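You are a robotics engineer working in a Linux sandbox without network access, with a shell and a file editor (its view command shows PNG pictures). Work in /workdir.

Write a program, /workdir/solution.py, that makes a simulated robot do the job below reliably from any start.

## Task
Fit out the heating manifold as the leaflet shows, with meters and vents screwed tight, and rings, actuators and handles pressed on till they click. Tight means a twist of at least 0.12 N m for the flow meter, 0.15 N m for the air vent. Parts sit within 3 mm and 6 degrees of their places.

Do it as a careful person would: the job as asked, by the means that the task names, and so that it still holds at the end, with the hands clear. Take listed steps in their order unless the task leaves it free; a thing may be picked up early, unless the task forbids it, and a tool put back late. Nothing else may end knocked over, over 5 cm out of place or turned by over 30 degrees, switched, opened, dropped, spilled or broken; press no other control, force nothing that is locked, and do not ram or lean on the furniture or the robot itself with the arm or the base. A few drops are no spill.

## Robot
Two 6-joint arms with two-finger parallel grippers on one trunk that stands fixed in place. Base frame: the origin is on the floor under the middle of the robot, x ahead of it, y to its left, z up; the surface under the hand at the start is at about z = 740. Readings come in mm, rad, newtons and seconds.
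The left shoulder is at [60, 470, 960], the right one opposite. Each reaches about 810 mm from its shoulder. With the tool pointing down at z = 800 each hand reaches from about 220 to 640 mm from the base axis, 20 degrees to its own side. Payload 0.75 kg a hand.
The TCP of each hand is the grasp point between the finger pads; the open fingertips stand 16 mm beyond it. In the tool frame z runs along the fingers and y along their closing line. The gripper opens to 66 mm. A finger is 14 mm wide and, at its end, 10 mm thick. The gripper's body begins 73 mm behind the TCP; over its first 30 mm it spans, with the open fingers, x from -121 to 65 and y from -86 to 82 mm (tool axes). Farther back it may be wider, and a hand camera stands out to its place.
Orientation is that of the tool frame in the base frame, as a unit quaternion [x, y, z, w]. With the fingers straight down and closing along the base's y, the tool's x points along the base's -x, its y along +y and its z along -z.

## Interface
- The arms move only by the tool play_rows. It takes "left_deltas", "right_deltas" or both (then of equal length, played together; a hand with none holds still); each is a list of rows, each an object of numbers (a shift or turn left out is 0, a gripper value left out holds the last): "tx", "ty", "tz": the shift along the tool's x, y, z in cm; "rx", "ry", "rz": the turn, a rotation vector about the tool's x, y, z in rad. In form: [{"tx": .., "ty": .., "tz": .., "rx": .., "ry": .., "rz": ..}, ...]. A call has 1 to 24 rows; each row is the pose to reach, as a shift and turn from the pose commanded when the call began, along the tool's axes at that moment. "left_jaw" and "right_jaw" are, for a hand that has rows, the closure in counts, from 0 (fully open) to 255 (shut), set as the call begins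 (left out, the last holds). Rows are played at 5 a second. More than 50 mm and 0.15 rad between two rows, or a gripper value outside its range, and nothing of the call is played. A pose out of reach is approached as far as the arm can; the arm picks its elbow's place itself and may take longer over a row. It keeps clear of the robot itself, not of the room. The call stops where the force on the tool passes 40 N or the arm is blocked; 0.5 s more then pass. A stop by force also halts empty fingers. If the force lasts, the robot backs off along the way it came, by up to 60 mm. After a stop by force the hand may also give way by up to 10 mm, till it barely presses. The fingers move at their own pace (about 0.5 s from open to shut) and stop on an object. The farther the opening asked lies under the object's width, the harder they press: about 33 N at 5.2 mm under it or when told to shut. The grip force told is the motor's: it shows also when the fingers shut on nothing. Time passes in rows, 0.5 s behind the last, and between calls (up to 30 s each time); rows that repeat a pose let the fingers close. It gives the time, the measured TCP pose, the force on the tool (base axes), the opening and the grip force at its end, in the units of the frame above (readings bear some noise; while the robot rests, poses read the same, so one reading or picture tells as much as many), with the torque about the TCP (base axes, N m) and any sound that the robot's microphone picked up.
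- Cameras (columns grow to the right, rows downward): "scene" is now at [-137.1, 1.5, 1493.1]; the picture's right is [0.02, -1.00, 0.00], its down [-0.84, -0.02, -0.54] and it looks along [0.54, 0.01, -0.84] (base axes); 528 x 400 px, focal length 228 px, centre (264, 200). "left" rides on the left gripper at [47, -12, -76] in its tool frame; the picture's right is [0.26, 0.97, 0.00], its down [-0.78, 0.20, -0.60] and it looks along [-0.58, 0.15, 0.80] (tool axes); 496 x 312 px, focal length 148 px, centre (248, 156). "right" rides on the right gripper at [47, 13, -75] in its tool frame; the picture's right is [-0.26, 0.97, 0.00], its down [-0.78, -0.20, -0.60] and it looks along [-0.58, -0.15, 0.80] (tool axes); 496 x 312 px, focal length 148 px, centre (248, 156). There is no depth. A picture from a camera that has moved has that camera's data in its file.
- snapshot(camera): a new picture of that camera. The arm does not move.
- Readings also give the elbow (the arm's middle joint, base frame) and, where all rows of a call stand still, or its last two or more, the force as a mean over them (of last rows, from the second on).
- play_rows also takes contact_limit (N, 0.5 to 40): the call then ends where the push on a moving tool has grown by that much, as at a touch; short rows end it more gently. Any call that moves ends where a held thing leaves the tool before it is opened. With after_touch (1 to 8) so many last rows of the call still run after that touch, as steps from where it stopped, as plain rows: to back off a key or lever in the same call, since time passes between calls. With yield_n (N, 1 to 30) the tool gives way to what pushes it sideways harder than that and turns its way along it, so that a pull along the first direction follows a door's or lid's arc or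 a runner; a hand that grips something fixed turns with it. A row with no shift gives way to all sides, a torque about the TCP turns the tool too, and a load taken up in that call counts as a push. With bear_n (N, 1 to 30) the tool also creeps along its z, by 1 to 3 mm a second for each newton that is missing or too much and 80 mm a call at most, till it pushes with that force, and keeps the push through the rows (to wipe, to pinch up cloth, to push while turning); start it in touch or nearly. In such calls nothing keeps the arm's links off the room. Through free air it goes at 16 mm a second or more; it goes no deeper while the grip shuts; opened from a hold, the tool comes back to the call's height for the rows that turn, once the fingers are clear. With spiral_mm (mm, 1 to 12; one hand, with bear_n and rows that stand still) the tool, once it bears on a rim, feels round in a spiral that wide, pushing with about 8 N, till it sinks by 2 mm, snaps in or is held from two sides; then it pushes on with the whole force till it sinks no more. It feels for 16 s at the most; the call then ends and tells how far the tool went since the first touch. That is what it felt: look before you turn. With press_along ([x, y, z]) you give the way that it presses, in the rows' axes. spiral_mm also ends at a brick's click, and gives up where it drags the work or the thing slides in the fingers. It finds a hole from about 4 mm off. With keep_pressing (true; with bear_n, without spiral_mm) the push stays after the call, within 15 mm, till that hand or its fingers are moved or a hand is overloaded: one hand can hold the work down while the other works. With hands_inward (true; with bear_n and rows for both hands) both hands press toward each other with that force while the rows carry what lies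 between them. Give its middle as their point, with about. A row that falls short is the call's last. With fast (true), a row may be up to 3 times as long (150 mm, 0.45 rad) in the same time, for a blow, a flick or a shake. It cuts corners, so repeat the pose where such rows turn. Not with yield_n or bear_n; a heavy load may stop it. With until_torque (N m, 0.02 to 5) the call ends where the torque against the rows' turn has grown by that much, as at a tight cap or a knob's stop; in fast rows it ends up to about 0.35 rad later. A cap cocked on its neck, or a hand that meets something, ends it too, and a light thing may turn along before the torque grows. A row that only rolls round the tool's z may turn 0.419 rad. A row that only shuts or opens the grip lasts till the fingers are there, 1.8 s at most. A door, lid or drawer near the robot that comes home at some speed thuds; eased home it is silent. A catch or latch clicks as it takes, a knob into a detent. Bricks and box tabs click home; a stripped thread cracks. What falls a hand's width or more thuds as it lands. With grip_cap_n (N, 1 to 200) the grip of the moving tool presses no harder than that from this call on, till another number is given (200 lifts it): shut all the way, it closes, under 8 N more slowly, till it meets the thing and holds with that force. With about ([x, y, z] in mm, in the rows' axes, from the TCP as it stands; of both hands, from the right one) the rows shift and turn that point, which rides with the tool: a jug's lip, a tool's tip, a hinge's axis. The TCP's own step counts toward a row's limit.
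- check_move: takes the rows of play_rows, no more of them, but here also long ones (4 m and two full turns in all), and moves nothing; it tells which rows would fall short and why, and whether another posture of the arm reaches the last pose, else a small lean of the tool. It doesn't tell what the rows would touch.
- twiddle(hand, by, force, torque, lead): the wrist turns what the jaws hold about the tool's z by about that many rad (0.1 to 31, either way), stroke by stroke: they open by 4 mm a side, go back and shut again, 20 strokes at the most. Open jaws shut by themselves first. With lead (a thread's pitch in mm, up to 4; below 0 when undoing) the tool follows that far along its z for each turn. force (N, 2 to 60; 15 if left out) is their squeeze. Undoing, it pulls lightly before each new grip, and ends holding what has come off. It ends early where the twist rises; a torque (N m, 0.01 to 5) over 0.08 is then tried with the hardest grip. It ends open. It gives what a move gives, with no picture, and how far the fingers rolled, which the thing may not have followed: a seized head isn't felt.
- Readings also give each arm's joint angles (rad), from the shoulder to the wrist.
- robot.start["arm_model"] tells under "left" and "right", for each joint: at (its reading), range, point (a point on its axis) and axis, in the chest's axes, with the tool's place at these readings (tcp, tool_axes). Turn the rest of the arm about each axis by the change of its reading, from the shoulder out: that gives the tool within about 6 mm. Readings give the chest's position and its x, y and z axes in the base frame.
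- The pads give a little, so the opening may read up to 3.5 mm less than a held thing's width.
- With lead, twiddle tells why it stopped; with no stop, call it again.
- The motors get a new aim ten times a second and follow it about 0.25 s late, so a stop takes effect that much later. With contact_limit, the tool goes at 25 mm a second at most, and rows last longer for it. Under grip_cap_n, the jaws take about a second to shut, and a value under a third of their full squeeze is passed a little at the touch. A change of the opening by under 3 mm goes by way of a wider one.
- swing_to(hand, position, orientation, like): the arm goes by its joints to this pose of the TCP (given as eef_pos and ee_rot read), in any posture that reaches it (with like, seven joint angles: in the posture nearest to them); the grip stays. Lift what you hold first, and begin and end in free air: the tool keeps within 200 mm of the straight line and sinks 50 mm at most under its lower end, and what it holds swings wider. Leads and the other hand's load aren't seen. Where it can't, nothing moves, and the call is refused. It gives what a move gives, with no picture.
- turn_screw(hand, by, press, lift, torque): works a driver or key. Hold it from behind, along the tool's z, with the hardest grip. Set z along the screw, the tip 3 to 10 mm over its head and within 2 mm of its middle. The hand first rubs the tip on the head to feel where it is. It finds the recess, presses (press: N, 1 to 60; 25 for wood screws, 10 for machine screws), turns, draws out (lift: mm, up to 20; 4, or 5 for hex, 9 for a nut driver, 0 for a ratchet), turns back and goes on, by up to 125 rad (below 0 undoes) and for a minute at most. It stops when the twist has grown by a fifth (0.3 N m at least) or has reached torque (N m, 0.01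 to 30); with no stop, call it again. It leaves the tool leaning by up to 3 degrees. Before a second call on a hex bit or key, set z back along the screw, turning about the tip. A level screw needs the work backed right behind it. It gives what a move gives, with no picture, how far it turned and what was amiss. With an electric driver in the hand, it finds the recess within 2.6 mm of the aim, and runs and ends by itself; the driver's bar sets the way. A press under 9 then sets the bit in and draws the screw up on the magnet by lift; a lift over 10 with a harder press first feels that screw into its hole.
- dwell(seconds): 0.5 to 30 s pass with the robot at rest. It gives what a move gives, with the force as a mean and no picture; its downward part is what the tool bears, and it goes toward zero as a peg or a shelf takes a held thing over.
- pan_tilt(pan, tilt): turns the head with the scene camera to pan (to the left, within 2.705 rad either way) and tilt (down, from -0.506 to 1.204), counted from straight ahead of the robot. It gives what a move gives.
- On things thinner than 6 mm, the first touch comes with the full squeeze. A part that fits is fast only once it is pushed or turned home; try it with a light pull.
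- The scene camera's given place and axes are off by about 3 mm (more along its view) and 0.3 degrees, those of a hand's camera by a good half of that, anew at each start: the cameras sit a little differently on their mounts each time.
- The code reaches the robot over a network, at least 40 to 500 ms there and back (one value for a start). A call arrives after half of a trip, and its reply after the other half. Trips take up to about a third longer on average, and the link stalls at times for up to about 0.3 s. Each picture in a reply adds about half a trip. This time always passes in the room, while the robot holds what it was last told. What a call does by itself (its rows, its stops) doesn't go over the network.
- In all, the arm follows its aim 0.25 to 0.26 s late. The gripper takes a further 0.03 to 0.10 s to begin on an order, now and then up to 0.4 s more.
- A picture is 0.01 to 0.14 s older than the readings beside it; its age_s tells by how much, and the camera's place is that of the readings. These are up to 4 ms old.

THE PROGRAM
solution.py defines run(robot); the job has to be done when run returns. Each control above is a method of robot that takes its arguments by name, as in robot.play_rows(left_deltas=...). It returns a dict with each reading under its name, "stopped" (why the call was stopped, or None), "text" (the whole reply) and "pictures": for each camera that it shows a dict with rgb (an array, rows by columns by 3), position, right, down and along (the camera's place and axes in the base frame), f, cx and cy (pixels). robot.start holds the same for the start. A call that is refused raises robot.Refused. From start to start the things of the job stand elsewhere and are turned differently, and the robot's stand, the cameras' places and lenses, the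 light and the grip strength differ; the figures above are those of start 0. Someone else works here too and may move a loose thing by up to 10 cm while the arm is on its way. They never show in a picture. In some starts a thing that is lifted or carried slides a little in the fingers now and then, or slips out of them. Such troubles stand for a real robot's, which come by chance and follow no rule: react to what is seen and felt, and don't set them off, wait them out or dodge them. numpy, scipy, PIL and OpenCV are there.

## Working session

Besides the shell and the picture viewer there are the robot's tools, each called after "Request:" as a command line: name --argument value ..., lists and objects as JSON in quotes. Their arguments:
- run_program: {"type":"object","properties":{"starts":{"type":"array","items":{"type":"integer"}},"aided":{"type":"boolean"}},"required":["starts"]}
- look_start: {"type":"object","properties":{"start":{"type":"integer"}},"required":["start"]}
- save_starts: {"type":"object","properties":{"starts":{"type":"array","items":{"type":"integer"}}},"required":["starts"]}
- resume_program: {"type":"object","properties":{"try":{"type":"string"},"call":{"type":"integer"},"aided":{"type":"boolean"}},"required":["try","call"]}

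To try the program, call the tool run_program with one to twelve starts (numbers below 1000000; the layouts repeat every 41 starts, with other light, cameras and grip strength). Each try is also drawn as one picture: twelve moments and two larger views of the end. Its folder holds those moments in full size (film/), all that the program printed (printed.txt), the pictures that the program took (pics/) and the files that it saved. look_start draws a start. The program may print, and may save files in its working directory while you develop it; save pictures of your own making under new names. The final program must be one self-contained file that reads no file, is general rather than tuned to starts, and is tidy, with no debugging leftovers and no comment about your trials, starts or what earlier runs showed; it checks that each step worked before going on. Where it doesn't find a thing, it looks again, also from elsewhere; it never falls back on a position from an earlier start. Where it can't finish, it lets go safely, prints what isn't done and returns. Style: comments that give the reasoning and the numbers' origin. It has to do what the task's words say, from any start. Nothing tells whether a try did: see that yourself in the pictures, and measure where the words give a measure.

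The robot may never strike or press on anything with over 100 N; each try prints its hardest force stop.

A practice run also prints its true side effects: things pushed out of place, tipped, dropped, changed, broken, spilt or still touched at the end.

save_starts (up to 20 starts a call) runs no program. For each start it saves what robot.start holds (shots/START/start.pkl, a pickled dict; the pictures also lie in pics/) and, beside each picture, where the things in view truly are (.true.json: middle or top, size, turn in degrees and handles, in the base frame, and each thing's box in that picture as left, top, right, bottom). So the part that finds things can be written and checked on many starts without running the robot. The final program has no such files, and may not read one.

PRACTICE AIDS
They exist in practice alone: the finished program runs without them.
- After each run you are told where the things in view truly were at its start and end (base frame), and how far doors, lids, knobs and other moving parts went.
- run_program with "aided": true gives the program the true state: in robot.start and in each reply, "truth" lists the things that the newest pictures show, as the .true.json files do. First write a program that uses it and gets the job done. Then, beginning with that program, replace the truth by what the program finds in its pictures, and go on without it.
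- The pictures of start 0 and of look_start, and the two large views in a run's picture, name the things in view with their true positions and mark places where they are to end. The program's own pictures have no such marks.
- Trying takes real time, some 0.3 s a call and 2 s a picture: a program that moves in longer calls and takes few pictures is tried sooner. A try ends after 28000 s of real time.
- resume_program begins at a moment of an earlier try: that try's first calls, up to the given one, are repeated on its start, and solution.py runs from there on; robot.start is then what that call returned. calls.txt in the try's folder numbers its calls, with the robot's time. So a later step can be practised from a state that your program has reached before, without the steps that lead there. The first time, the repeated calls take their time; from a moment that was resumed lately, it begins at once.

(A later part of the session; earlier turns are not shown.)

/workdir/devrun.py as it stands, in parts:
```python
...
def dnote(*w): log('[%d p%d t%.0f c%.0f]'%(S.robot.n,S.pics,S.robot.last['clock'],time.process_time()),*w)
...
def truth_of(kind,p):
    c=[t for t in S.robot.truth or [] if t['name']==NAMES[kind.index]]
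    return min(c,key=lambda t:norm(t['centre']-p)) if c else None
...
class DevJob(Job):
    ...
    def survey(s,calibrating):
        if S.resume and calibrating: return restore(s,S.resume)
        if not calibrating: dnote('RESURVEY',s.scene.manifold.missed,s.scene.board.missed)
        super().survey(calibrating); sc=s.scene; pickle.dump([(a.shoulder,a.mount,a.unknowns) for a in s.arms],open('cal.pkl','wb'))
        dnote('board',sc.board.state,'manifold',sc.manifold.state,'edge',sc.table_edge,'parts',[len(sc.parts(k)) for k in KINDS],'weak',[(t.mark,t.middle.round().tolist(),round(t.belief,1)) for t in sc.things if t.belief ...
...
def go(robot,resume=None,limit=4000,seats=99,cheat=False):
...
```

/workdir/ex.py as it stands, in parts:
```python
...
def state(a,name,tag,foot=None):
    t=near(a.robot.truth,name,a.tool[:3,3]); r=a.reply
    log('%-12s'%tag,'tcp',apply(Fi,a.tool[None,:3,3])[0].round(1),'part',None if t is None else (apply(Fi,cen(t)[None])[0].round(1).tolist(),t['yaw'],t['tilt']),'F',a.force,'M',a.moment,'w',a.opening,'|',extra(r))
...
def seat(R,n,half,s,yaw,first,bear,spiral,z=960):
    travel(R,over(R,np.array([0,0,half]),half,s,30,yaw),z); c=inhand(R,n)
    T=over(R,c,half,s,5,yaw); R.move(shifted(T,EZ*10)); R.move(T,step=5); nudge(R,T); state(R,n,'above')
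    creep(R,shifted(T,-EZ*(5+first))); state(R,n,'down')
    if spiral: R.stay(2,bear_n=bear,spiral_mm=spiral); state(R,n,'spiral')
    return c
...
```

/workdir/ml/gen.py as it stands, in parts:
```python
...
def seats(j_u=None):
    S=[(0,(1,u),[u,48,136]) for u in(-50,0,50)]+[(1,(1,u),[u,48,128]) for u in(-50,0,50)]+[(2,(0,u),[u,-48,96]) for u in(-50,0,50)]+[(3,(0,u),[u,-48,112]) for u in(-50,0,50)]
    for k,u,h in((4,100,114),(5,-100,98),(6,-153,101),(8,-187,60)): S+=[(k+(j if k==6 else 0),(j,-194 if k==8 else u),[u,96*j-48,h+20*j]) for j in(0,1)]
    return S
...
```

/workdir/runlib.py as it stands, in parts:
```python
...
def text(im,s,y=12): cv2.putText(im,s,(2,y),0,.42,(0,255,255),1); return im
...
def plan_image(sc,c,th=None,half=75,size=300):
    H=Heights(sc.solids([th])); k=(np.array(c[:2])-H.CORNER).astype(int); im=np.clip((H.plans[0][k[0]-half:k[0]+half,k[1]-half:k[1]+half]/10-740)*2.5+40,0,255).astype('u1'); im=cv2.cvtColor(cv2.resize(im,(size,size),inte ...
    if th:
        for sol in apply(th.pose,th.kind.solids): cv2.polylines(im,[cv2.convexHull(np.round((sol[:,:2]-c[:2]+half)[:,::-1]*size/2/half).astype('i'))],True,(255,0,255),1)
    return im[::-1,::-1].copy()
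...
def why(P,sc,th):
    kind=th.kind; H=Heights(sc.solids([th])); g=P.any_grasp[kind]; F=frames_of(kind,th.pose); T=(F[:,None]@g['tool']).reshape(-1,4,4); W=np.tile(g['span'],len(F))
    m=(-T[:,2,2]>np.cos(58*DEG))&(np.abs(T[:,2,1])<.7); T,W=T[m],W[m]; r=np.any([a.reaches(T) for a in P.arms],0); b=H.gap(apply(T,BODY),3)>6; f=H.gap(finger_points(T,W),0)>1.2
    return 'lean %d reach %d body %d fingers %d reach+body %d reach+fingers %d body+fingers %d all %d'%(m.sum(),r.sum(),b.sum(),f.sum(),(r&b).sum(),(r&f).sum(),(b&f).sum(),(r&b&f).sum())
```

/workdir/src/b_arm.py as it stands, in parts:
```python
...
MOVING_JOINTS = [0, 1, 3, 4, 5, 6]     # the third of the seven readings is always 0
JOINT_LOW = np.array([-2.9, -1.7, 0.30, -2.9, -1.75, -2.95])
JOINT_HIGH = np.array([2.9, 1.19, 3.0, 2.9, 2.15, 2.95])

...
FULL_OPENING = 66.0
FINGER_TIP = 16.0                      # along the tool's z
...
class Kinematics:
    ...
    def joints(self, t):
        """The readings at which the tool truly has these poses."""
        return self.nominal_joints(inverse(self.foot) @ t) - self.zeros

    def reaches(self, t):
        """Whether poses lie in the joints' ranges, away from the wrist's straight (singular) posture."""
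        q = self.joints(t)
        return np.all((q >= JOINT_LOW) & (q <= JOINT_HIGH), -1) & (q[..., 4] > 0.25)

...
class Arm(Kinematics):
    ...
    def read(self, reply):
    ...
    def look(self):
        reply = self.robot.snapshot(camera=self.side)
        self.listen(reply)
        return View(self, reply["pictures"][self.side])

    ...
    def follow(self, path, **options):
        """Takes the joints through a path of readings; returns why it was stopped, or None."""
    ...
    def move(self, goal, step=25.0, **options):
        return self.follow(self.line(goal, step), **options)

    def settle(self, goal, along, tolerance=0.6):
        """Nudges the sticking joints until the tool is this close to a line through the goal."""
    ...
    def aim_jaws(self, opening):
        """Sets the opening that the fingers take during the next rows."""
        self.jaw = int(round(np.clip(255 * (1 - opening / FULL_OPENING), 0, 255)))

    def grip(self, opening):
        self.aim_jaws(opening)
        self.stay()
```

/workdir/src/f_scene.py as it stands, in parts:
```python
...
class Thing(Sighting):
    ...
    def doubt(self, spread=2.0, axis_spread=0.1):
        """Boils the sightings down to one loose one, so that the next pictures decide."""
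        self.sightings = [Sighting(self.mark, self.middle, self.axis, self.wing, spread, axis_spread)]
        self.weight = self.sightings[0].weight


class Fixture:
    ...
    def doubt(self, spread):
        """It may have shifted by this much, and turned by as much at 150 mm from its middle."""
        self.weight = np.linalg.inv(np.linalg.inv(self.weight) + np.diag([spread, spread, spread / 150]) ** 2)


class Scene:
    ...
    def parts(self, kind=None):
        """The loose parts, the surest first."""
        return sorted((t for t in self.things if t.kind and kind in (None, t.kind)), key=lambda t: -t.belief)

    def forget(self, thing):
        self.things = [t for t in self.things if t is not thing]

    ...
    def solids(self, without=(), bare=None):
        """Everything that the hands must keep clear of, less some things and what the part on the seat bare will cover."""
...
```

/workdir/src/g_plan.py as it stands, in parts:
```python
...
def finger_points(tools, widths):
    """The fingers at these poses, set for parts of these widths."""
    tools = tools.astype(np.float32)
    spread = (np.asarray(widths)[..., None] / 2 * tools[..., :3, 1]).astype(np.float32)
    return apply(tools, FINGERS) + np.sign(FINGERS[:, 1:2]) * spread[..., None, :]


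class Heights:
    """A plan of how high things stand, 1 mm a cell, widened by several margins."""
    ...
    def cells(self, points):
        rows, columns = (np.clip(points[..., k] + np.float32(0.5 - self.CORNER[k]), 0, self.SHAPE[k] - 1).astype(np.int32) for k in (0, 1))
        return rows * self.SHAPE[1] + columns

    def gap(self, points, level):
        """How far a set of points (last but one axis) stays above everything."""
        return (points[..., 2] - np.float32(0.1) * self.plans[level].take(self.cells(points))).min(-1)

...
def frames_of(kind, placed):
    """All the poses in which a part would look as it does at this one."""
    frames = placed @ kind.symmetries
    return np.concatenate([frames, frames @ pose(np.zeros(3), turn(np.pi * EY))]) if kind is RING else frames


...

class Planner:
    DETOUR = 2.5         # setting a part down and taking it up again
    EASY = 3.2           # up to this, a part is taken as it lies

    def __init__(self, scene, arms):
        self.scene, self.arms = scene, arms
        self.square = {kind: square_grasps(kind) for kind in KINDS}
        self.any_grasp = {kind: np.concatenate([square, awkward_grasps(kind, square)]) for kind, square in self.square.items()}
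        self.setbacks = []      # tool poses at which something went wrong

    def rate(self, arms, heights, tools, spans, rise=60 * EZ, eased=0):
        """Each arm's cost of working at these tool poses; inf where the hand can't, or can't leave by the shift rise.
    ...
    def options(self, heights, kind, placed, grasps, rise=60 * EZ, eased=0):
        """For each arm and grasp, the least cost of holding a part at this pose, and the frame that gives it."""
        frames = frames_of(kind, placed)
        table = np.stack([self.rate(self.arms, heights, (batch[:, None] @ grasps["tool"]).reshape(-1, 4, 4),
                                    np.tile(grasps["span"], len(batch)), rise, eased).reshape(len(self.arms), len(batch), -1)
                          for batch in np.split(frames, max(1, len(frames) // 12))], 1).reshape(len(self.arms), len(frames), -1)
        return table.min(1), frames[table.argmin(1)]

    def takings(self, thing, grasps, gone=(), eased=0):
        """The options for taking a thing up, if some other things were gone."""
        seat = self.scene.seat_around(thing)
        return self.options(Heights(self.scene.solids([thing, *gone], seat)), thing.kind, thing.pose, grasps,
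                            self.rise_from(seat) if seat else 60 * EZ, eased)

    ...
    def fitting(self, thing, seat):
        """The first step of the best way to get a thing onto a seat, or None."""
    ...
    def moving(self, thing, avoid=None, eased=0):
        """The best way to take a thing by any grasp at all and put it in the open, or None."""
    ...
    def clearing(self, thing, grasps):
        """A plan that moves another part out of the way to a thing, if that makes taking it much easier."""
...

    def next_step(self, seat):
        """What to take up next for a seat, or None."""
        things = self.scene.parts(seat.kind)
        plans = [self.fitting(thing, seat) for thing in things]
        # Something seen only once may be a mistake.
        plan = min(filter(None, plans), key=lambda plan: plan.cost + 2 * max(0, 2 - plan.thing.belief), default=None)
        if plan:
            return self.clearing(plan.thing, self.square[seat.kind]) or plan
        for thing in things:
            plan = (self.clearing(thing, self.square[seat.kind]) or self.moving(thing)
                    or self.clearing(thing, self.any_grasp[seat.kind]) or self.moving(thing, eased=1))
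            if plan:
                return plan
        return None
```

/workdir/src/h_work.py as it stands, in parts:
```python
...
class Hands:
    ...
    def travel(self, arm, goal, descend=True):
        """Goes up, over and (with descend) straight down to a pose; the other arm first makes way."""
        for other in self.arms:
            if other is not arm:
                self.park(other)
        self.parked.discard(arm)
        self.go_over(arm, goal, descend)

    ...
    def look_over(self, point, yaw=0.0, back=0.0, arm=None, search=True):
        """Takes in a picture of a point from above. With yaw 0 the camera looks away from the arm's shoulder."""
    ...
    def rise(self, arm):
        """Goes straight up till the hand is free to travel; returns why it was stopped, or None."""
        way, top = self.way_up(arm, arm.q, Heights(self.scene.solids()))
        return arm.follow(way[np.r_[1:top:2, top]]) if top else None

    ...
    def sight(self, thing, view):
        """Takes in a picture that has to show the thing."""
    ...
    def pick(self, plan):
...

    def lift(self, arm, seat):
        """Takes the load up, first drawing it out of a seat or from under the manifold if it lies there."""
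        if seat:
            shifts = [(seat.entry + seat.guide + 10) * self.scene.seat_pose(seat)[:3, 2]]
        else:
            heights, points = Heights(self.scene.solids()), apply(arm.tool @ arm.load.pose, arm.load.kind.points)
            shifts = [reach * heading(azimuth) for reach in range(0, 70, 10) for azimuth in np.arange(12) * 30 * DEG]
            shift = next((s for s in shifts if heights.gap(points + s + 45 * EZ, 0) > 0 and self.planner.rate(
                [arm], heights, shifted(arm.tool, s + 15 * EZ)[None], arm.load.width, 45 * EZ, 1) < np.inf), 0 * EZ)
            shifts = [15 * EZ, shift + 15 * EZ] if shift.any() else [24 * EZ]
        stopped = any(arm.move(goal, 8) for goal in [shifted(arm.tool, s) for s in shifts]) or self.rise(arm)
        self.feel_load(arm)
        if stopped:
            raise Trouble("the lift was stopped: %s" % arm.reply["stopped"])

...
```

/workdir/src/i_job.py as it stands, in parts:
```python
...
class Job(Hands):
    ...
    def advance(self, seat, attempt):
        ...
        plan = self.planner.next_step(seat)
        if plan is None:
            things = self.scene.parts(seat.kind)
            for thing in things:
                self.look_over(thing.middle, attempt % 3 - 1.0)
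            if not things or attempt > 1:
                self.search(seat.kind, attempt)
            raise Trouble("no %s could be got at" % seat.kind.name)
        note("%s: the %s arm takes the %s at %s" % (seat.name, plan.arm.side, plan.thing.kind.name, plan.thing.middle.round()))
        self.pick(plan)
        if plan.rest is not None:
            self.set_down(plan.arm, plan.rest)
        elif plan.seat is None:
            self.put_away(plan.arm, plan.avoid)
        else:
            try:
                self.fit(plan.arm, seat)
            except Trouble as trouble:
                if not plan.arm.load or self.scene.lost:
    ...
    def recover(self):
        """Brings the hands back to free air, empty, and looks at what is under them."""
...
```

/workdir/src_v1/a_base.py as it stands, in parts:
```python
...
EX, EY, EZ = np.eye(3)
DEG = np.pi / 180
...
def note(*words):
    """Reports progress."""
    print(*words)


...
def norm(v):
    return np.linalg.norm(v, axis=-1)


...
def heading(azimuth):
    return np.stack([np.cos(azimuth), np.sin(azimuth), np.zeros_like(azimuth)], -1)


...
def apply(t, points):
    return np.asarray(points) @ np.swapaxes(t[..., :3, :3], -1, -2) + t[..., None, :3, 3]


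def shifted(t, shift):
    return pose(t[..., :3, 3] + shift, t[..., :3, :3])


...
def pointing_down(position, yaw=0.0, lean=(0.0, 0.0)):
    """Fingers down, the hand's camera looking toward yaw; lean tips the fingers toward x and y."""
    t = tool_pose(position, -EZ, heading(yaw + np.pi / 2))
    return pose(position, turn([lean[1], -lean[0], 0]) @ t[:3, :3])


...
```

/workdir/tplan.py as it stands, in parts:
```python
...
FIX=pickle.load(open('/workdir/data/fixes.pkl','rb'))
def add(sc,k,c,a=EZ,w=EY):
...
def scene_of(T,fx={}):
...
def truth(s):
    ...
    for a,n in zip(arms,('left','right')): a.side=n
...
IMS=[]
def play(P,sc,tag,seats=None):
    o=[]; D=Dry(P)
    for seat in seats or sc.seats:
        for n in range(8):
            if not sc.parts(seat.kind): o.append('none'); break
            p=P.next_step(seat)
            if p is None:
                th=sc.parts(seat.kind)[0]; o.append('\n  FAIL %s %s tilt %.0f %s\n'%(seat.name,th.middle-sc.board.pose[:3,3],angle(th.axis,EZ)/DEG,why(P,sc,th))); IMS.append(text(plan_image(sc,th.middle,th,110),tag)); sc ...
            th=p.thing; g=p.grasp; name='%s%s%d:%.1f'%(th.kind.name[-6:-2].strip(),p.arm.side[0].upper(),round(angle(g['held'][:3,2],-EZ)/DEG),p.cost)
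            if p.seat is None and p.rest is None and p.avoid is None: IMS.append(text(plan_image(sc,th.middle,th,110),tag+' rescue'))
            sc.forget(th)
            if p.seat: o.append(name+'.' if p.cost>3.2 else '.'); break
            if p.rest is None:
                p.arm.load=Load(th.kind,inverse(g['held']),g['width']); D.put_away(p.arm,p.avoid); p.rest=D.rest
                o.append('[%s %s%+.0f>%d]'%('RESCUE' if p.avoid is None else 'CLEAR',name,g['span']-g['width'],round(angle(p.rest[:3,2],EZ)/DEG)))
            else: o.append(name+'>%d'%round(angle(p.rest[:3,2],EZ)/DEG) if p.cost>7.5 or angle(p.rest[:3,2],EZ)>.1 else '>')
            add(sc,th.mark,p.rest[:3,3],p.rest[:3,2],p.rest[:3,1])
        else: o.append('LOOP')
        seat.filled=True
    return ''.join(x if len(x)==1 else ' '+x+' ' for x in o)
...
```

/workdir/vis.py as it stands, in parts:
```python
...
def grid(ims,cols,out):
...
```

```bash
cd /workdir; cat > t41.py <<'E'
from tplan import *
P=None
for s,n in ((121,5),(103,16)):
    arms,T=truth(s); sc=scene_of(T,FIX[s])
    if P is None: P=Planner(sc,arms)
    P.scene,P.arms=sc,arms
    th=min([t for t in sc.parts()],key=lambda t:norm(t.middle[:2]-sc.board.state[:2]-[100,-195]))
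    IMS.append(plan_image(sc,th.middle,th,200,500))
    sc.things=[t for t in sc.things if t is th or not t.kind]
    for st in sc.seats[:n]: st.filled=True
    print(s,why(P,sc,th),[ (P.takings(th,P.any_grasp[th.kind],eased=e)[0]).min() for e in range(3)])
    kind=th.kind; H=Heights(sc.solids([th])); g=P.any_grasp[kind]; F=frames_of(kind,th.pose); T=(F[:,None]@g['tool']).reshape(-1,4,4); W=np.tile(g['span'],len(F))
    m=(-T[:,2,2]>np.cos(58*DEG))&(np.abs(T[:,2,1])<.7); T,W=T[m],W[m]; r=np.any([a.reaches(T) for a in P.arms],0); T,W=T[r],W[r]
    b=H.gap(apply(T,BODY),3); b1=H.gap(apply(T,BODY),1); f=H.gap(finger_points(T,W),0)
    for i in np.argsort(-np.minimum(b1-3,f-1.2))[:6]:
        pts=apply(T[i],BODY); gp=pts[:,2]-.1*H.plans[1].take(H.cells(pts)); j=gp.argmin()
        fp=finger_points(T[i:i+1],W[i:i+1])[0]; gf=fp[:,2]-.1*H.plans[0].take(H.cells(fp)); k=gf.argmin()
        print(s,'b %.1f b1 %.1f f %.1f'%(b[i],b1[i],f[i]),(T[i,:3,3]-th.middle).round(),T[i,:3,2],T[i,:3,1],round(W[i]),BODY[j],(pts[j]-th.middle).round(),'|',FINGERS[k],(fp[k]-th.middle).round(),[(a.side,a.joints(T[i])[1:]) for a in arms if a.reaches(T[i])])
    tools = np.array([pointing_down(0 * EZ, yaw * DEG, lean * DEG * heading(azimuth * DEG)) for yaw in range(0, 360, 12) for lean in range(0, 58, 8) for azimuth in range(0, 360, 20 if lean else 360)])
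    tips = FINGER_TIP * tools[:, :3, 2] * [1, 1, 0] + finger_points(tools, -5)[..., 2].min(1)[:, None] * EZ
    im=plan_image(sc,th.middle,th,125,500)
    for dx in range(-60,61,10):
        for dy in range(-60,41,10):
            p=th.middle*[1,1,0]+[dx,dy,744]; n=np.isfinite(P.rate(arms,H,shifted(tools,p-tips),-5,eased=1)).any(0).sum()
            cv2.circle(im,(250-2*dy,250-2*dx),int(1+np.log2(n+1)*.8),(0,255,0) if n else (255,0,0),-1)
    IMS.append(im)
grid(IMS,2,'v/fail.png')
E
python t41.py
```

```text
121 lean 15048 reach 3668 body 2380 fingers 158 reach+body 64 reach+fingers 12 body+fingers 70 all 0 [np.float64(inf), np.float64(inf), np.float64(inf)]
121 b 16.3 b1 24.5 f -8.2 [-3.  9. 14.] [ 0.22 -0.6  -0.77] [0.94 0.34 0.  ] 29 [ 58. -22. -73.] [-55.  87.  32.] | [ 8.8 13.5 11. ] [23. 18. -0.] [('left', array([ 1.19,  0.74,  0.53,  0.66, -0.84]))]
121 b 16.3 b1 24.5 f -8.2 [-3.  9. 14.] [ 0.22 -0.6  -0.77] [0.94 0.34 0.  ] 26 [ 58. -22. -73.] [-55.  87.  32.] | [ 8.8 13.5 11. ] [22. 17. -0.] [('left', array([ 1.19,  0.74,  0.53,  0.66, -0.84]))]
121 b 1.6 b1 1.6 f -8.6 [-3. -2. 16.] [ 0.24  0.14 -0.96] [ 0.5  -0.87  0.  ] 26 [-121.    0.  -97.] [-127.  -74.   76.] | [ -7.  -13.5  16. ] [-19.  20.  -1.] [('right', array([ 1.15,  0.66, -0.07,  1.06, -2.9 ]))]
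121 b 1.6 b1 1.6 f -8.6 [-3. -2. 16.] [ 0.24  0.14 -0.96] [ 0.5  -0.87  0.  ] 29 [-121.    0.  -97.] [-127.  -74.   76.] | [ -7.  -13.5  16. ] [-19.  21.  -1.] [('right', array([ 1.15,  0.66, -0.07,  1.06, -2.9 ]))]
121 b -7.3 b1 -7.3 f -8.2 [-3.  9. 14.] [ 0.22 -0.6  -0.77] [-0.94 -0.34  0.  ] 26 [-100.25    0.    -97.  ] [-51. 140.  23.] | [ -8.8 -13.5  11. ] [22. 17. -0.] [('left', array([1.19, 0.74, 0.53, 0.66, 2.3 ]))]
121 b -7.3 b1 -7.3 f -8.2 [-3.  9. 14.] [ 0.22 -0.6  -0.77] [-0.94 -0.34  0.  ] 29 [-100.25    0.    -97.  ] [-51. 140.  23.] | [ -8.8 -13.5  11. ] [23. 18. -0.] [('left', array([1.19, 0.74, 0.53, 0.66, 2.3 ]))]
103 lean 16516 reach 1336 body 811 fingers 842 reach+body 0 reach+fingers 10 body+fingers 154 all 0 [np.float64(inf), np.float64(inf), np.float64(inf)]
103 b -39.9 b1 -24.6 f -23.5 [-23. -10.  12.] [ 0.62  0.   -0.79] [-0.51  0.76 -0.4 ] 16 [ 35. -22. -73.] [-78. -49.  62.] | [ 29.  -31.5 -62. ] [-59. -59.  63.] [('right', array([ 1.19,  0.71, -0.62,  0.84,  0.41]))]
103 b -34.4 b1 -19.1 f -26.7 [-27. -11.  17.] [ 0.62  0.   -0.79] [-0.51  0.76 -0.4 ] 16 [ 35. -22. -73.] [-81. -51.  67.] | [ 29.  -31.5 -51. ] [-55. -60.  60.] [('right', array([ 1.16,  0.76, -0.63,  0.83,  0.42]))]
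103 b -38.4 b1 -23.1 f -30.7 [-27. -11.  13.] [ 0.62  0.   -0.79] [-0.51  0.76 -0.4 ] 16 [ 35. -22. -73.] [-81. -51.  63.] | [ 29.  -31.5 -51. ] [-55. -60.  56.] [('right', array([ 1.16,  0.76, -0.63,  0.83,  0.43]))]
103 b -42.4 b1 -27.1 f -34.7 [-27. -11.   9.] [ 0.62  0.   -0.79] [-0.51  0.76 -0.4 ] 16 [ 35. -22. -73.] [-81. -51.  59.] | [ 29.  -31.5 -51. ] [-55. -60.  52.] [('right', array([ 1.17,  0.75, -0.64,  0.82,  0.43]))]
103 b -34.8 b1 -34.8 f 10.8 [-7. -4. 18.] [ 0.47  0.25 -0.85] [ 0.47 -0.88  0.  ] 10 [-121.    0.  -97.] [-143.  -76.   36.] | [-7.   -0.01 16.  ] [-7.  2.  1.] [('right', array([ 1.19,  0.65, -0.14,  0.76, -2.88]))]
103 b -34.8 b1 -34.8 f 4.2 [-7. -4. 18.] [ 0.47  0.25 -0.85] [ 0.47 -0.88  0.  ] 13 [-121.    0.  -97.] [-143.  -76.   36.] | [  7.  -13.5  16. ] [-3. 21.  8.] [('right', array([ 1.19,  0.65, -0.14,  0.76, -2.88]))]
```

View /workdir/v/fail.png

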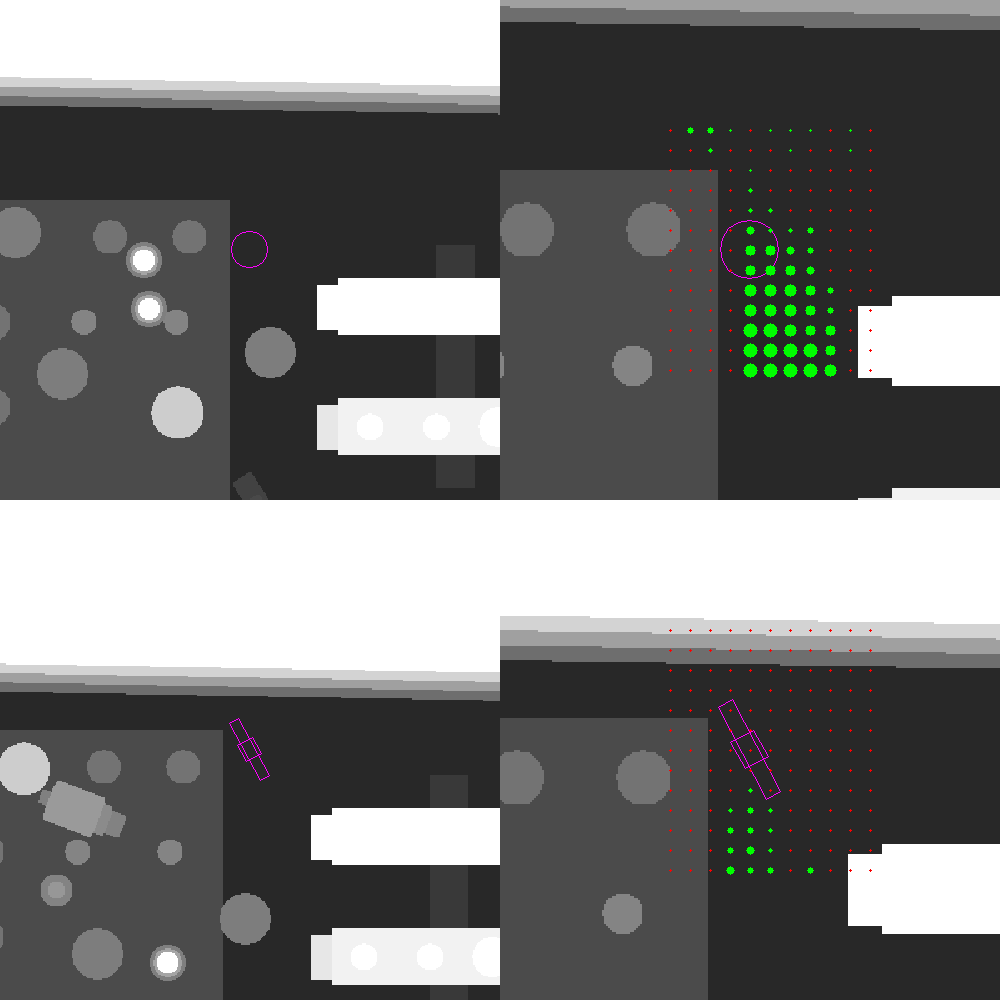

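```bash
cd /workdir; cat > t42.py <<'E'
from tplan import *
import b_arm,g_plan
JOINT_HIGH[5]=3.03; JOINT_LOW[5]=-3.03; JOINT_HIGH[1]=1.205
P=None
tools = np.array([pointing_down(0 * EZ, yaw * DEG, lean * DEG * heading(azimuth * DEG)) for yaw in range(0, 360, 10) for lean in range(0, 58, 7) for azimuth in range(0, 360, 15 if lean else 360)])
fp=finger_points(tools, -6); low=fp[np.arange(len(fp)),fp[...,2].argmin(1)]
tips = FINGER_TIP * tools[:, :3, 2] * [1, 1, 0] + fp[..., 2].min(1)[:, None] * EZ
for s,n,zs in ((103,16,(14,21)),(121,5,(6,13))):
    arms,T=truth(s); sc=scene_of(T,FIX[s])
    if P is None: P=Planner(sc,arms)
    P.scene,P.arms=sc,arms
    th=min([t for t in sc.parts()],key=lambda t:norm(t.middle[:2]-sc.board.state[:2]-[100,-195]))
    sc.things=[t for t in sc.things if t is th or not t.kind]
    for st in sc.seats[:n]: st.filled=True
    print(s,[ (P.takings(th,P.any_grasp[th.kind],eased=e)[0]).min() for e in range(3)])
    H=Heights(sc.solids([th]))
    for z in zs:
        im=plan_image(sc,th.middle,th,125,500)
        for dx in range(-60,61,10):
            for dy in range(-40,41,10):
                p=th.middle*[1,1,0]+[dx,dy,740+z]; c=P.rate(arms,H,shifted(tools,p-tips),-5,eased=1); n=np.isfinite(c).any(0).sum()
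                cv2.circle(im,(250-2*dy,250-2*dx),int(1+np.log2(n+1)*.8),(0,255,0) if n else (255,0,0),-1)
                if (dx,dy)==(-20,-10) and s==103:
                    for i in np.argsort(c.min(0))[:min(n,6)]: print(z,c[:,i],tools[i,:3,2],tools[i,:3,1])
        IMS.append(im)
grid(IMS,2,'v/fail.png')
E
python t42.py; tail -1 ml/d1.log
```

```text
103 [np.float64(inf), np.float64(inf), np.float64(inf)]
14 [ inf 2.97] [ 0.57  0.   -0.82] [ 0.77 -0.34  0.54]
21 [ inf 1.98] [ 0.57  0.   -0.82] [ 0.77 -0.34  0.54]
121 [np.float64(inf), np.float64(inf), np.float64(inf)]
26000 2568 heat 1.001 fp 1.210 |R 3.5% 2.13 7.4 11.6 |S 5.5% 2.50 9.1 29.0 |M 7.0% 3.03 10.9 0.0  VAL heat 0.677 fp 0.770 |R 2.7% 1.93 7.0 10.2 |S 5.3% 2.33 7.5 30.4 |M 4.7% 2.53 12.4 0.0
```

View /workdir/v/fail.png

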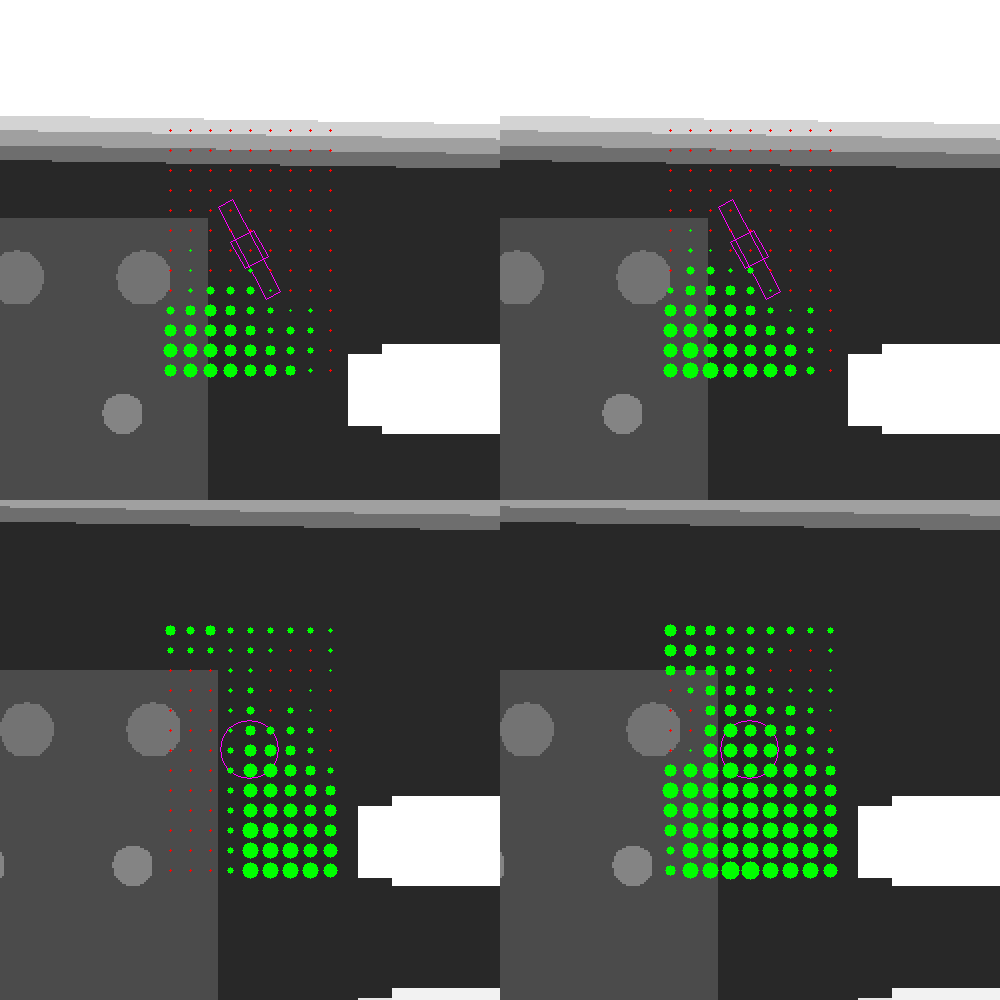

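```bash
cd /workdir; python - <<'E'
s=open('src/b_arm.py').read()
s=s.replace('''JOINT_LOW = np.array([-2.9, -1.7, 0.30, -2.9, -1.75, -2.95])
JOINT_HIGH = np.array([2.9, 1.19, 3.0, 2.9, 2.15, 2.95])''','''JOINT_LOW = np.array([-2.9, -1.7, 0.30, -2.9, -1.75, -3.02])      # a little inside the given ranges
JOINT_HIGH = np.array([2.9, 1.2, 3.0, 2.9, 2.15, 3.02])''')
open('src/b_arm.py','w').write(s)
s=open('src/g_plan.py').read()
s=s.replace('''class Planner:
''','''class Drag:
    """To press on a thing with shut fingers, from a tool pose, and slide it along the ground by a shift."""

    def __init__(self, cost, thing, arm, start, shift):
        self.cost, self.thing, self.arm, self.start, self.shift = cost, thing, arm, start, shift


class Planner:
''')
old=s[s.index('    def next_step(self, seat):'):]
new='''    def dragging(self, thing):
        """The best way to slide a thing that is out of any good grasp's reach to a better place, or None."""
        kind, grasps, shut = thing.kind, self.square[thing.kind], -7      # shut fingers need no play
        heights, points = Heights(self.scene.solids([thing])), apply(thing.pose, np.vstack([kind.points, kind.points / 2]))
        # The fingertips' lowest corner is set on the thing's top, well inside its rim; from there they may sink by 4 mm.
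        tops = points[points[:, 2] > points[:, 2].max() - 1]
        tops = tops.mean(0) + np.multiply.outer([0, 0.4, 0.75], tops[::max(1, len(tops) // 8)] - tops.mean(0)).reshape(-1, 3)
        tools = np.array([pointing_down(0 * EZ, yaw * DEG, lean * DEG * heading(azimuth * DEG)) for yaw in range(0, 360, 10)
                          for lean in range(0, 50, 7) for azimuth in range(0, 360, 15 if lean else 360)])
        corners = finger_points(tools, shut)
        weights = np.exp(-(corners[..., 2] - corners[..., 2].min(1, keepdims=True)))
        tools = shifted(tools, -np.einsum("ij,ijk->ik", weights / weights.sum(1, keepdims=True), corners))
        starts = np.concatenate([shifted(tools, top) for top in np.unique(tops.round(1), axis=0)])
        costs = self.rate(self.arms, heights, shifted(starts, -4 * EZ), shut, eased=1) + np.repeat(
            0.03 * norm(np.unique(tops.round(1), axis=0) - tops.mean(0)), len(tools))
        best = np.argsort(costs.min(0))[:300]
        starts, start_costs, drags = starts[best], costs[:, best], []
        for way in heading(np.arange(0, 360, 20) * DEG):
            costs = start_costs
            for length in range(15, 121, 15):
                end = shifted(thing.pose, length * way)
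                costs = np.maximum(costs, self.rate(self.arms, heights, shifted(starts, length * way - 4 * EZ), shut, eased=1))
                if heights.gap(points + length * way, 0) < -3 or end[0, 3] < self.scene.table_edge + 50 or np.isinf(costs).all():
                    break
                ease = min((self.options(heights, kind, end, grasps)[0] + grasps["cost"]).min(), 12)
                k, i = np.unravel_index(costs.argmin(), costs.shape)
                nearer = norm(thing.middle - self.arms[k].shoulder) - norm(end[:3, 3] - self.arms[k].shoulder)
                if ease < 12 or nearer > 0:
                    drags.append(Drag(3 + 0.5 * (costs[k, i] + ease) - nearer / 200, thing, self.arms[k], starts[i], length * way))
        return min(drags, key=lambda drag: drag.cost, default=None)

    def next_step(self, seat):
        """What to do next for a seat, or None."""
        things = self.scene.parts(seat.kind)
        plans = [self.fitting(thing, seat) for thing in things]
        # Something seen only once may be a mistake.
        plan = min(filter(None, plans), key=lambda plan: plan.cost + 2 * max(0, 2 - plan.thing.belief), default=None)
        if plan:
            return self.clearing(plan.thing, self.square[seat.kind]) or plan
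        for thing in things:
            plan = self.clearing(thing, self.square[seat.kind]) or self.moving(thing)
            if not plan or plan.cost > 4.5:
                plan = min(filter(None, (plan, self.dragging(thing))), key=lambda plan: plan.cost, default=None)
            plan = plan or self.clearing(thing, self.any_grasp[seat.kind]) or self.moving(thing, eased=1)
            if plan:
                return plan
        return None
'''
s=s.replace(old,new)
open('src/g_plan.py','w').write(s)
s=open('src/h_work.py').read()
s=s.replace('''    def lift(self, arm, seat):''','''    def drag(self, plan):
        """The pads grip better than the table does, so a part under a pressing fingertip comes along."""
        arm, thing, planned = plan.arm, plan.thing, plan.thing.middle
        arm.aim_jaws(FULL_OPENING)
        self.travel(arm, shifted(plan.start, 25 * EZ))
        thing.doubt()
        self.sight(thing, arm.look())
        start = shifted(plan.start, thing.middle - planned)
        self.planner.setbacks.append(start)
        arm.grip(0)
        arm.move(shifted(start, 6 * EZ), 6)
        arm.settle(shifted(start, 6 * EZ), EZ, 1.0)
        path = arm.joints(shifted(start, np.r_[np.zeros(5), np.linspace(0, 1, 15)][:, None] * plan.shift + 2 * EZ))
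        arm.follow(path, bear_n=3, press_along=(-start[2, :3]).tolist())
        self.rise(arm)
        self.scene.forget(thing)
        self.look_over(thing.middle + plan.shift / 2)

    def lift(self, arm, seat):''')
open('src/h_work.py','w').write(s)
s=open('src/i_job.py').read()
s=s.replace('''        note("%s: the %s arm takes the %s at %s" % (seat.name, plan.arm.side, plan.thing.kind.name, plan.thing.middle.round()))
        self.pick(plan)
''','''        note("%s: the %s arm goes for the %s at %s" % (seat.name, plan.arm.side, plan.thing.kind.name, plan.thing.middle.round()))
        if isinstance(plan, Drag):
            self.drag(plan)
            return
        self.pick(plan)
''')
open('src/i_job.py','w').write(s)
s=open('tplan.py').read()
s=s.replace('''            th=p.thing; g=p.grasp;''','''            if isinstance(p,Drag):
                th=p.thing; o.append('[DRAG %s %s %s %.1f]'%(th.kind.name,p.shift.round(),p.start[:3,2].round(1),p.cost)); IMS.append(text(plan_image(sc,th.middle,th,110),tag+' drag')); sc.forget(th); add(sc,th.mark,th.middle+p.shift,th.axis,th.wing); continue
            th=p.thing; g=p.grasp;''')
open('tplan.py','w').write(s)
E
timeout 570 python tplan.py 121 103 107 118 101 2>&1 | tail -n +2;  tail -1 ml/d1.log
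```

```text
121 [451.5 145. ] 38s .. metL104:7.7>95 .>.>. [DRAG lock ring [-30.   0.   0.] [ 0.5  0.  -0.9] 9.6]  [DRAG lock ring [-15.   0.   0.] [ 0.1 -0.6 -0.8] 9.5]  [DRAG lock ring [ -3. -15.   0.] [ 0.2  0.  -1. ] 9.4]  [CLEAR ometR0:0.2+0>0] >.>.>.>..>.>..>... [RESCUE handR90:2.3+0>90] >.>...
103 [501.5 145. ] 32s ..>.>.>.>.>.>.>.>.>.>.>.>... [DRAG blue handle [-15.   0.   0.] [ 0.7  0.  -0.7] 10.8]  [DRAG blue handle [-15.   0.   0.] [ 0.8  0.  -0.7] 10.1]  [RESCUE handR48:8.6+12>0] .. et cL56:3.8. .
107 [501.5  95. ] 33s .>.>..>. [CLEAR tuatL16:0.1+0>0] >..>.>.>.>.>....>. handR32:3.4.  [DRAG red handle [-120.    0.    0.] [ 0.6 -0.1 -0.8] 3.4] . et cR48:8.6>90 . et cL40:4.6. 
118 [451.5  95. ] 28s .>.>...>.>.>.>..>.>....>. [DRAG blue handle [-120.    0.    0.] [ 0.3 -0.1 -0.9] 3.0] .>. et cR56:4.3.  et cL48:3.3. 
101 [401.5  95. ] 35s ..>.>.>.>..>.>..>. tuatL96:6.9>90 .. r veR112:8.1>87 .... [DRAG red handle [-92.  77.   0.] [-0.2  0.1 -1. ] 2.6] >. et cL40:3.4. .
27000 2689 heat 0.978 fp 1.174 |R 3.2% 2.12 7.2 11.3 |S 5.7% 2.48 9.3 28.1 |M 8.0% 2.98 11.2 0.0  VAL heat 0.694 fp 0.890 |R 2.6% 1.91 6.7 9.7 |S 4.6% 2.27 7.4 30.2 |M 3.2% 2.53 12.0 0.0
```

```bash
cd /workdir; cat > solution.py <<'E'
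import sys; sys.path.insert(0,'/workdir')
from devrun import *
def work(s):
    s.survey(True); sc=s.scene
    for n in range(3):
        th=min(sc.parts(),key=lambda t:norm(t.middle[:2]-sc.board.state[:2]-[100,-195])) if n==0 else min(sc.parts(th.kind),key=lambda t:norm(t.middle-th.middle))
        try:
            p=s.planner.dragging(th); dnote('drag',th.kind.name,th.middle,truth_of(th.kind,th.middle),p and (p.shift,p.start[:3,2],p.cost))
            if not p: break
            s.drag(p); dnote('after',truth_of(th.kind,th.middle),[t.middle for t in sc.parts(th.kind)])
        except s.troubles as t: dnote(t); s.recover()
DevJob.work=work
def run(robot): go(robot,limit=2200,cheat=True)
E
cat dev.py | head -60
```

```text
import sys; sys.path.insert(0,'/workdir/src')
import pickle,time,os
from c_calib import *
np.set_printoptions(linewidth=220,suppress=True,precision=2)
def log(*a):
    with open('log.txt','a') as f: print(*a,file=f)
def extra(r): return ' '.join(l for l in r['text'].split('\n') if not l.startswith(('left_','right_','left j','right j','clock','chest','head','truth')))[:400]
class Rec:
    """logs calls"""
    def __init__(s,robot): s._r=robot; s.start=robot.start; s.Refused=robot.Refused; s.n=0; s.truth=robot.start.get('truth'); s.last=robot.start
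    def __getattr__(s,k):
        f=getattr(s._r,k)
        def g(**kw):
            r=f(**kw); s.n+=1
            if 'truth' in r: s.truth=r['truth']
            if 'clock' in r: s.last=r
            with open('calls.log','a') as fl:
                o={a:(len(b) if a.endswith('deltas') else b) for a,b in kw.items() if a not in('position','orientation','like')}
                print(s.n,r.get('clock'),k,o,*((r['left_width'],r['right_width'],r['left_eef_pos'],r['right_eef_pos'],r['left_ft_force'],r['right_ft_force'],extra(r)) if 'clock' in r else ()),file=fl)
            return r
        return g
def park(arm):
    arm.swing(arm.joints(pointing_down([330,-500*arm.sign,1060])))
def survey_poses(arm,n,seed=0,z=(940,1000)):
    rng=np.random.default_rng(seed); out=[]
    while len(out)<n:
        p=np.array([rng.uniform(300,600),rng.uniform(-450,100) if arm.sign>0 else rng.uniform(-50,400),rng.uniform(*z)])
        az=np.arctan2(p[1]-arm.shoulder[1],p[0]-60); t=rng.uniform(0,.45); a=rng.uniform(0,2*np.pi)
        T=pointing_down(p,az+rng.uniform(-2.3,2.3),(t*np.cos(a),t*np.sin(a)))
        if arm.reaches(T): out.append(T)
    q=arm.joints(np.array(out)); return q[np.argsort(q[:,5])]
def startup(robot,n=16,dwell=True):
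    arms=[Arm(robot,'left'),Arm(robot,'right')]; V=[]
    park(arms[1])
    for a in arms:
        for q in survey_poses(a,n):
            a.swing(q)
            if dwell: a.read(robot.dwell(seconds=0.5))
            V.append(a.look())
        park(a)
    t=time.time(); log('calib',calibrate(arms,V),time.time()-t,[a.unknowns/CALIBRATION_SPREAD for a in arms])
    return arms,V
def vdict(v,**k): return dict(rgb=v.rgb,camera=v.camera,tool=v.tool,f=v.f,side=v.arm.side,opening=v.opening,q=v.q,**k)
class PV(View):
    load=None
    def __init__(s,d): s.__dict__.update(d); s.eye=s.camera[:3,3]; s.centre=np.array([247.5,155.5])
def save_cal(arms,name='cal.pkl'): pickle.dump([(a.shoulder,a.mount,a.unknowns) for a in arms],open(name,'wb'))
def load_cal(robot,name):
    arms=[]
    for side,(sh,m,u) in zip(('left','right'),pickle.load(open(name,'rb'))):
        a=Arm.__new__(Arm); Kinematics.__init__(a,side,sh,m); a.calibrate(u); a.robot,a.side,a.jaw,a.load,a.clicked=robot,side,0,None,False; a.read(robot.start); a.forget_command(); arms.append(a)
    return arms

def _swing(self,q):
    self.command=q-self.sag(q)+STICTION*np.tanh((q-self.q)/0.01); self.command_known=False; self.restate_command()
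Arm.swing=_swing
```

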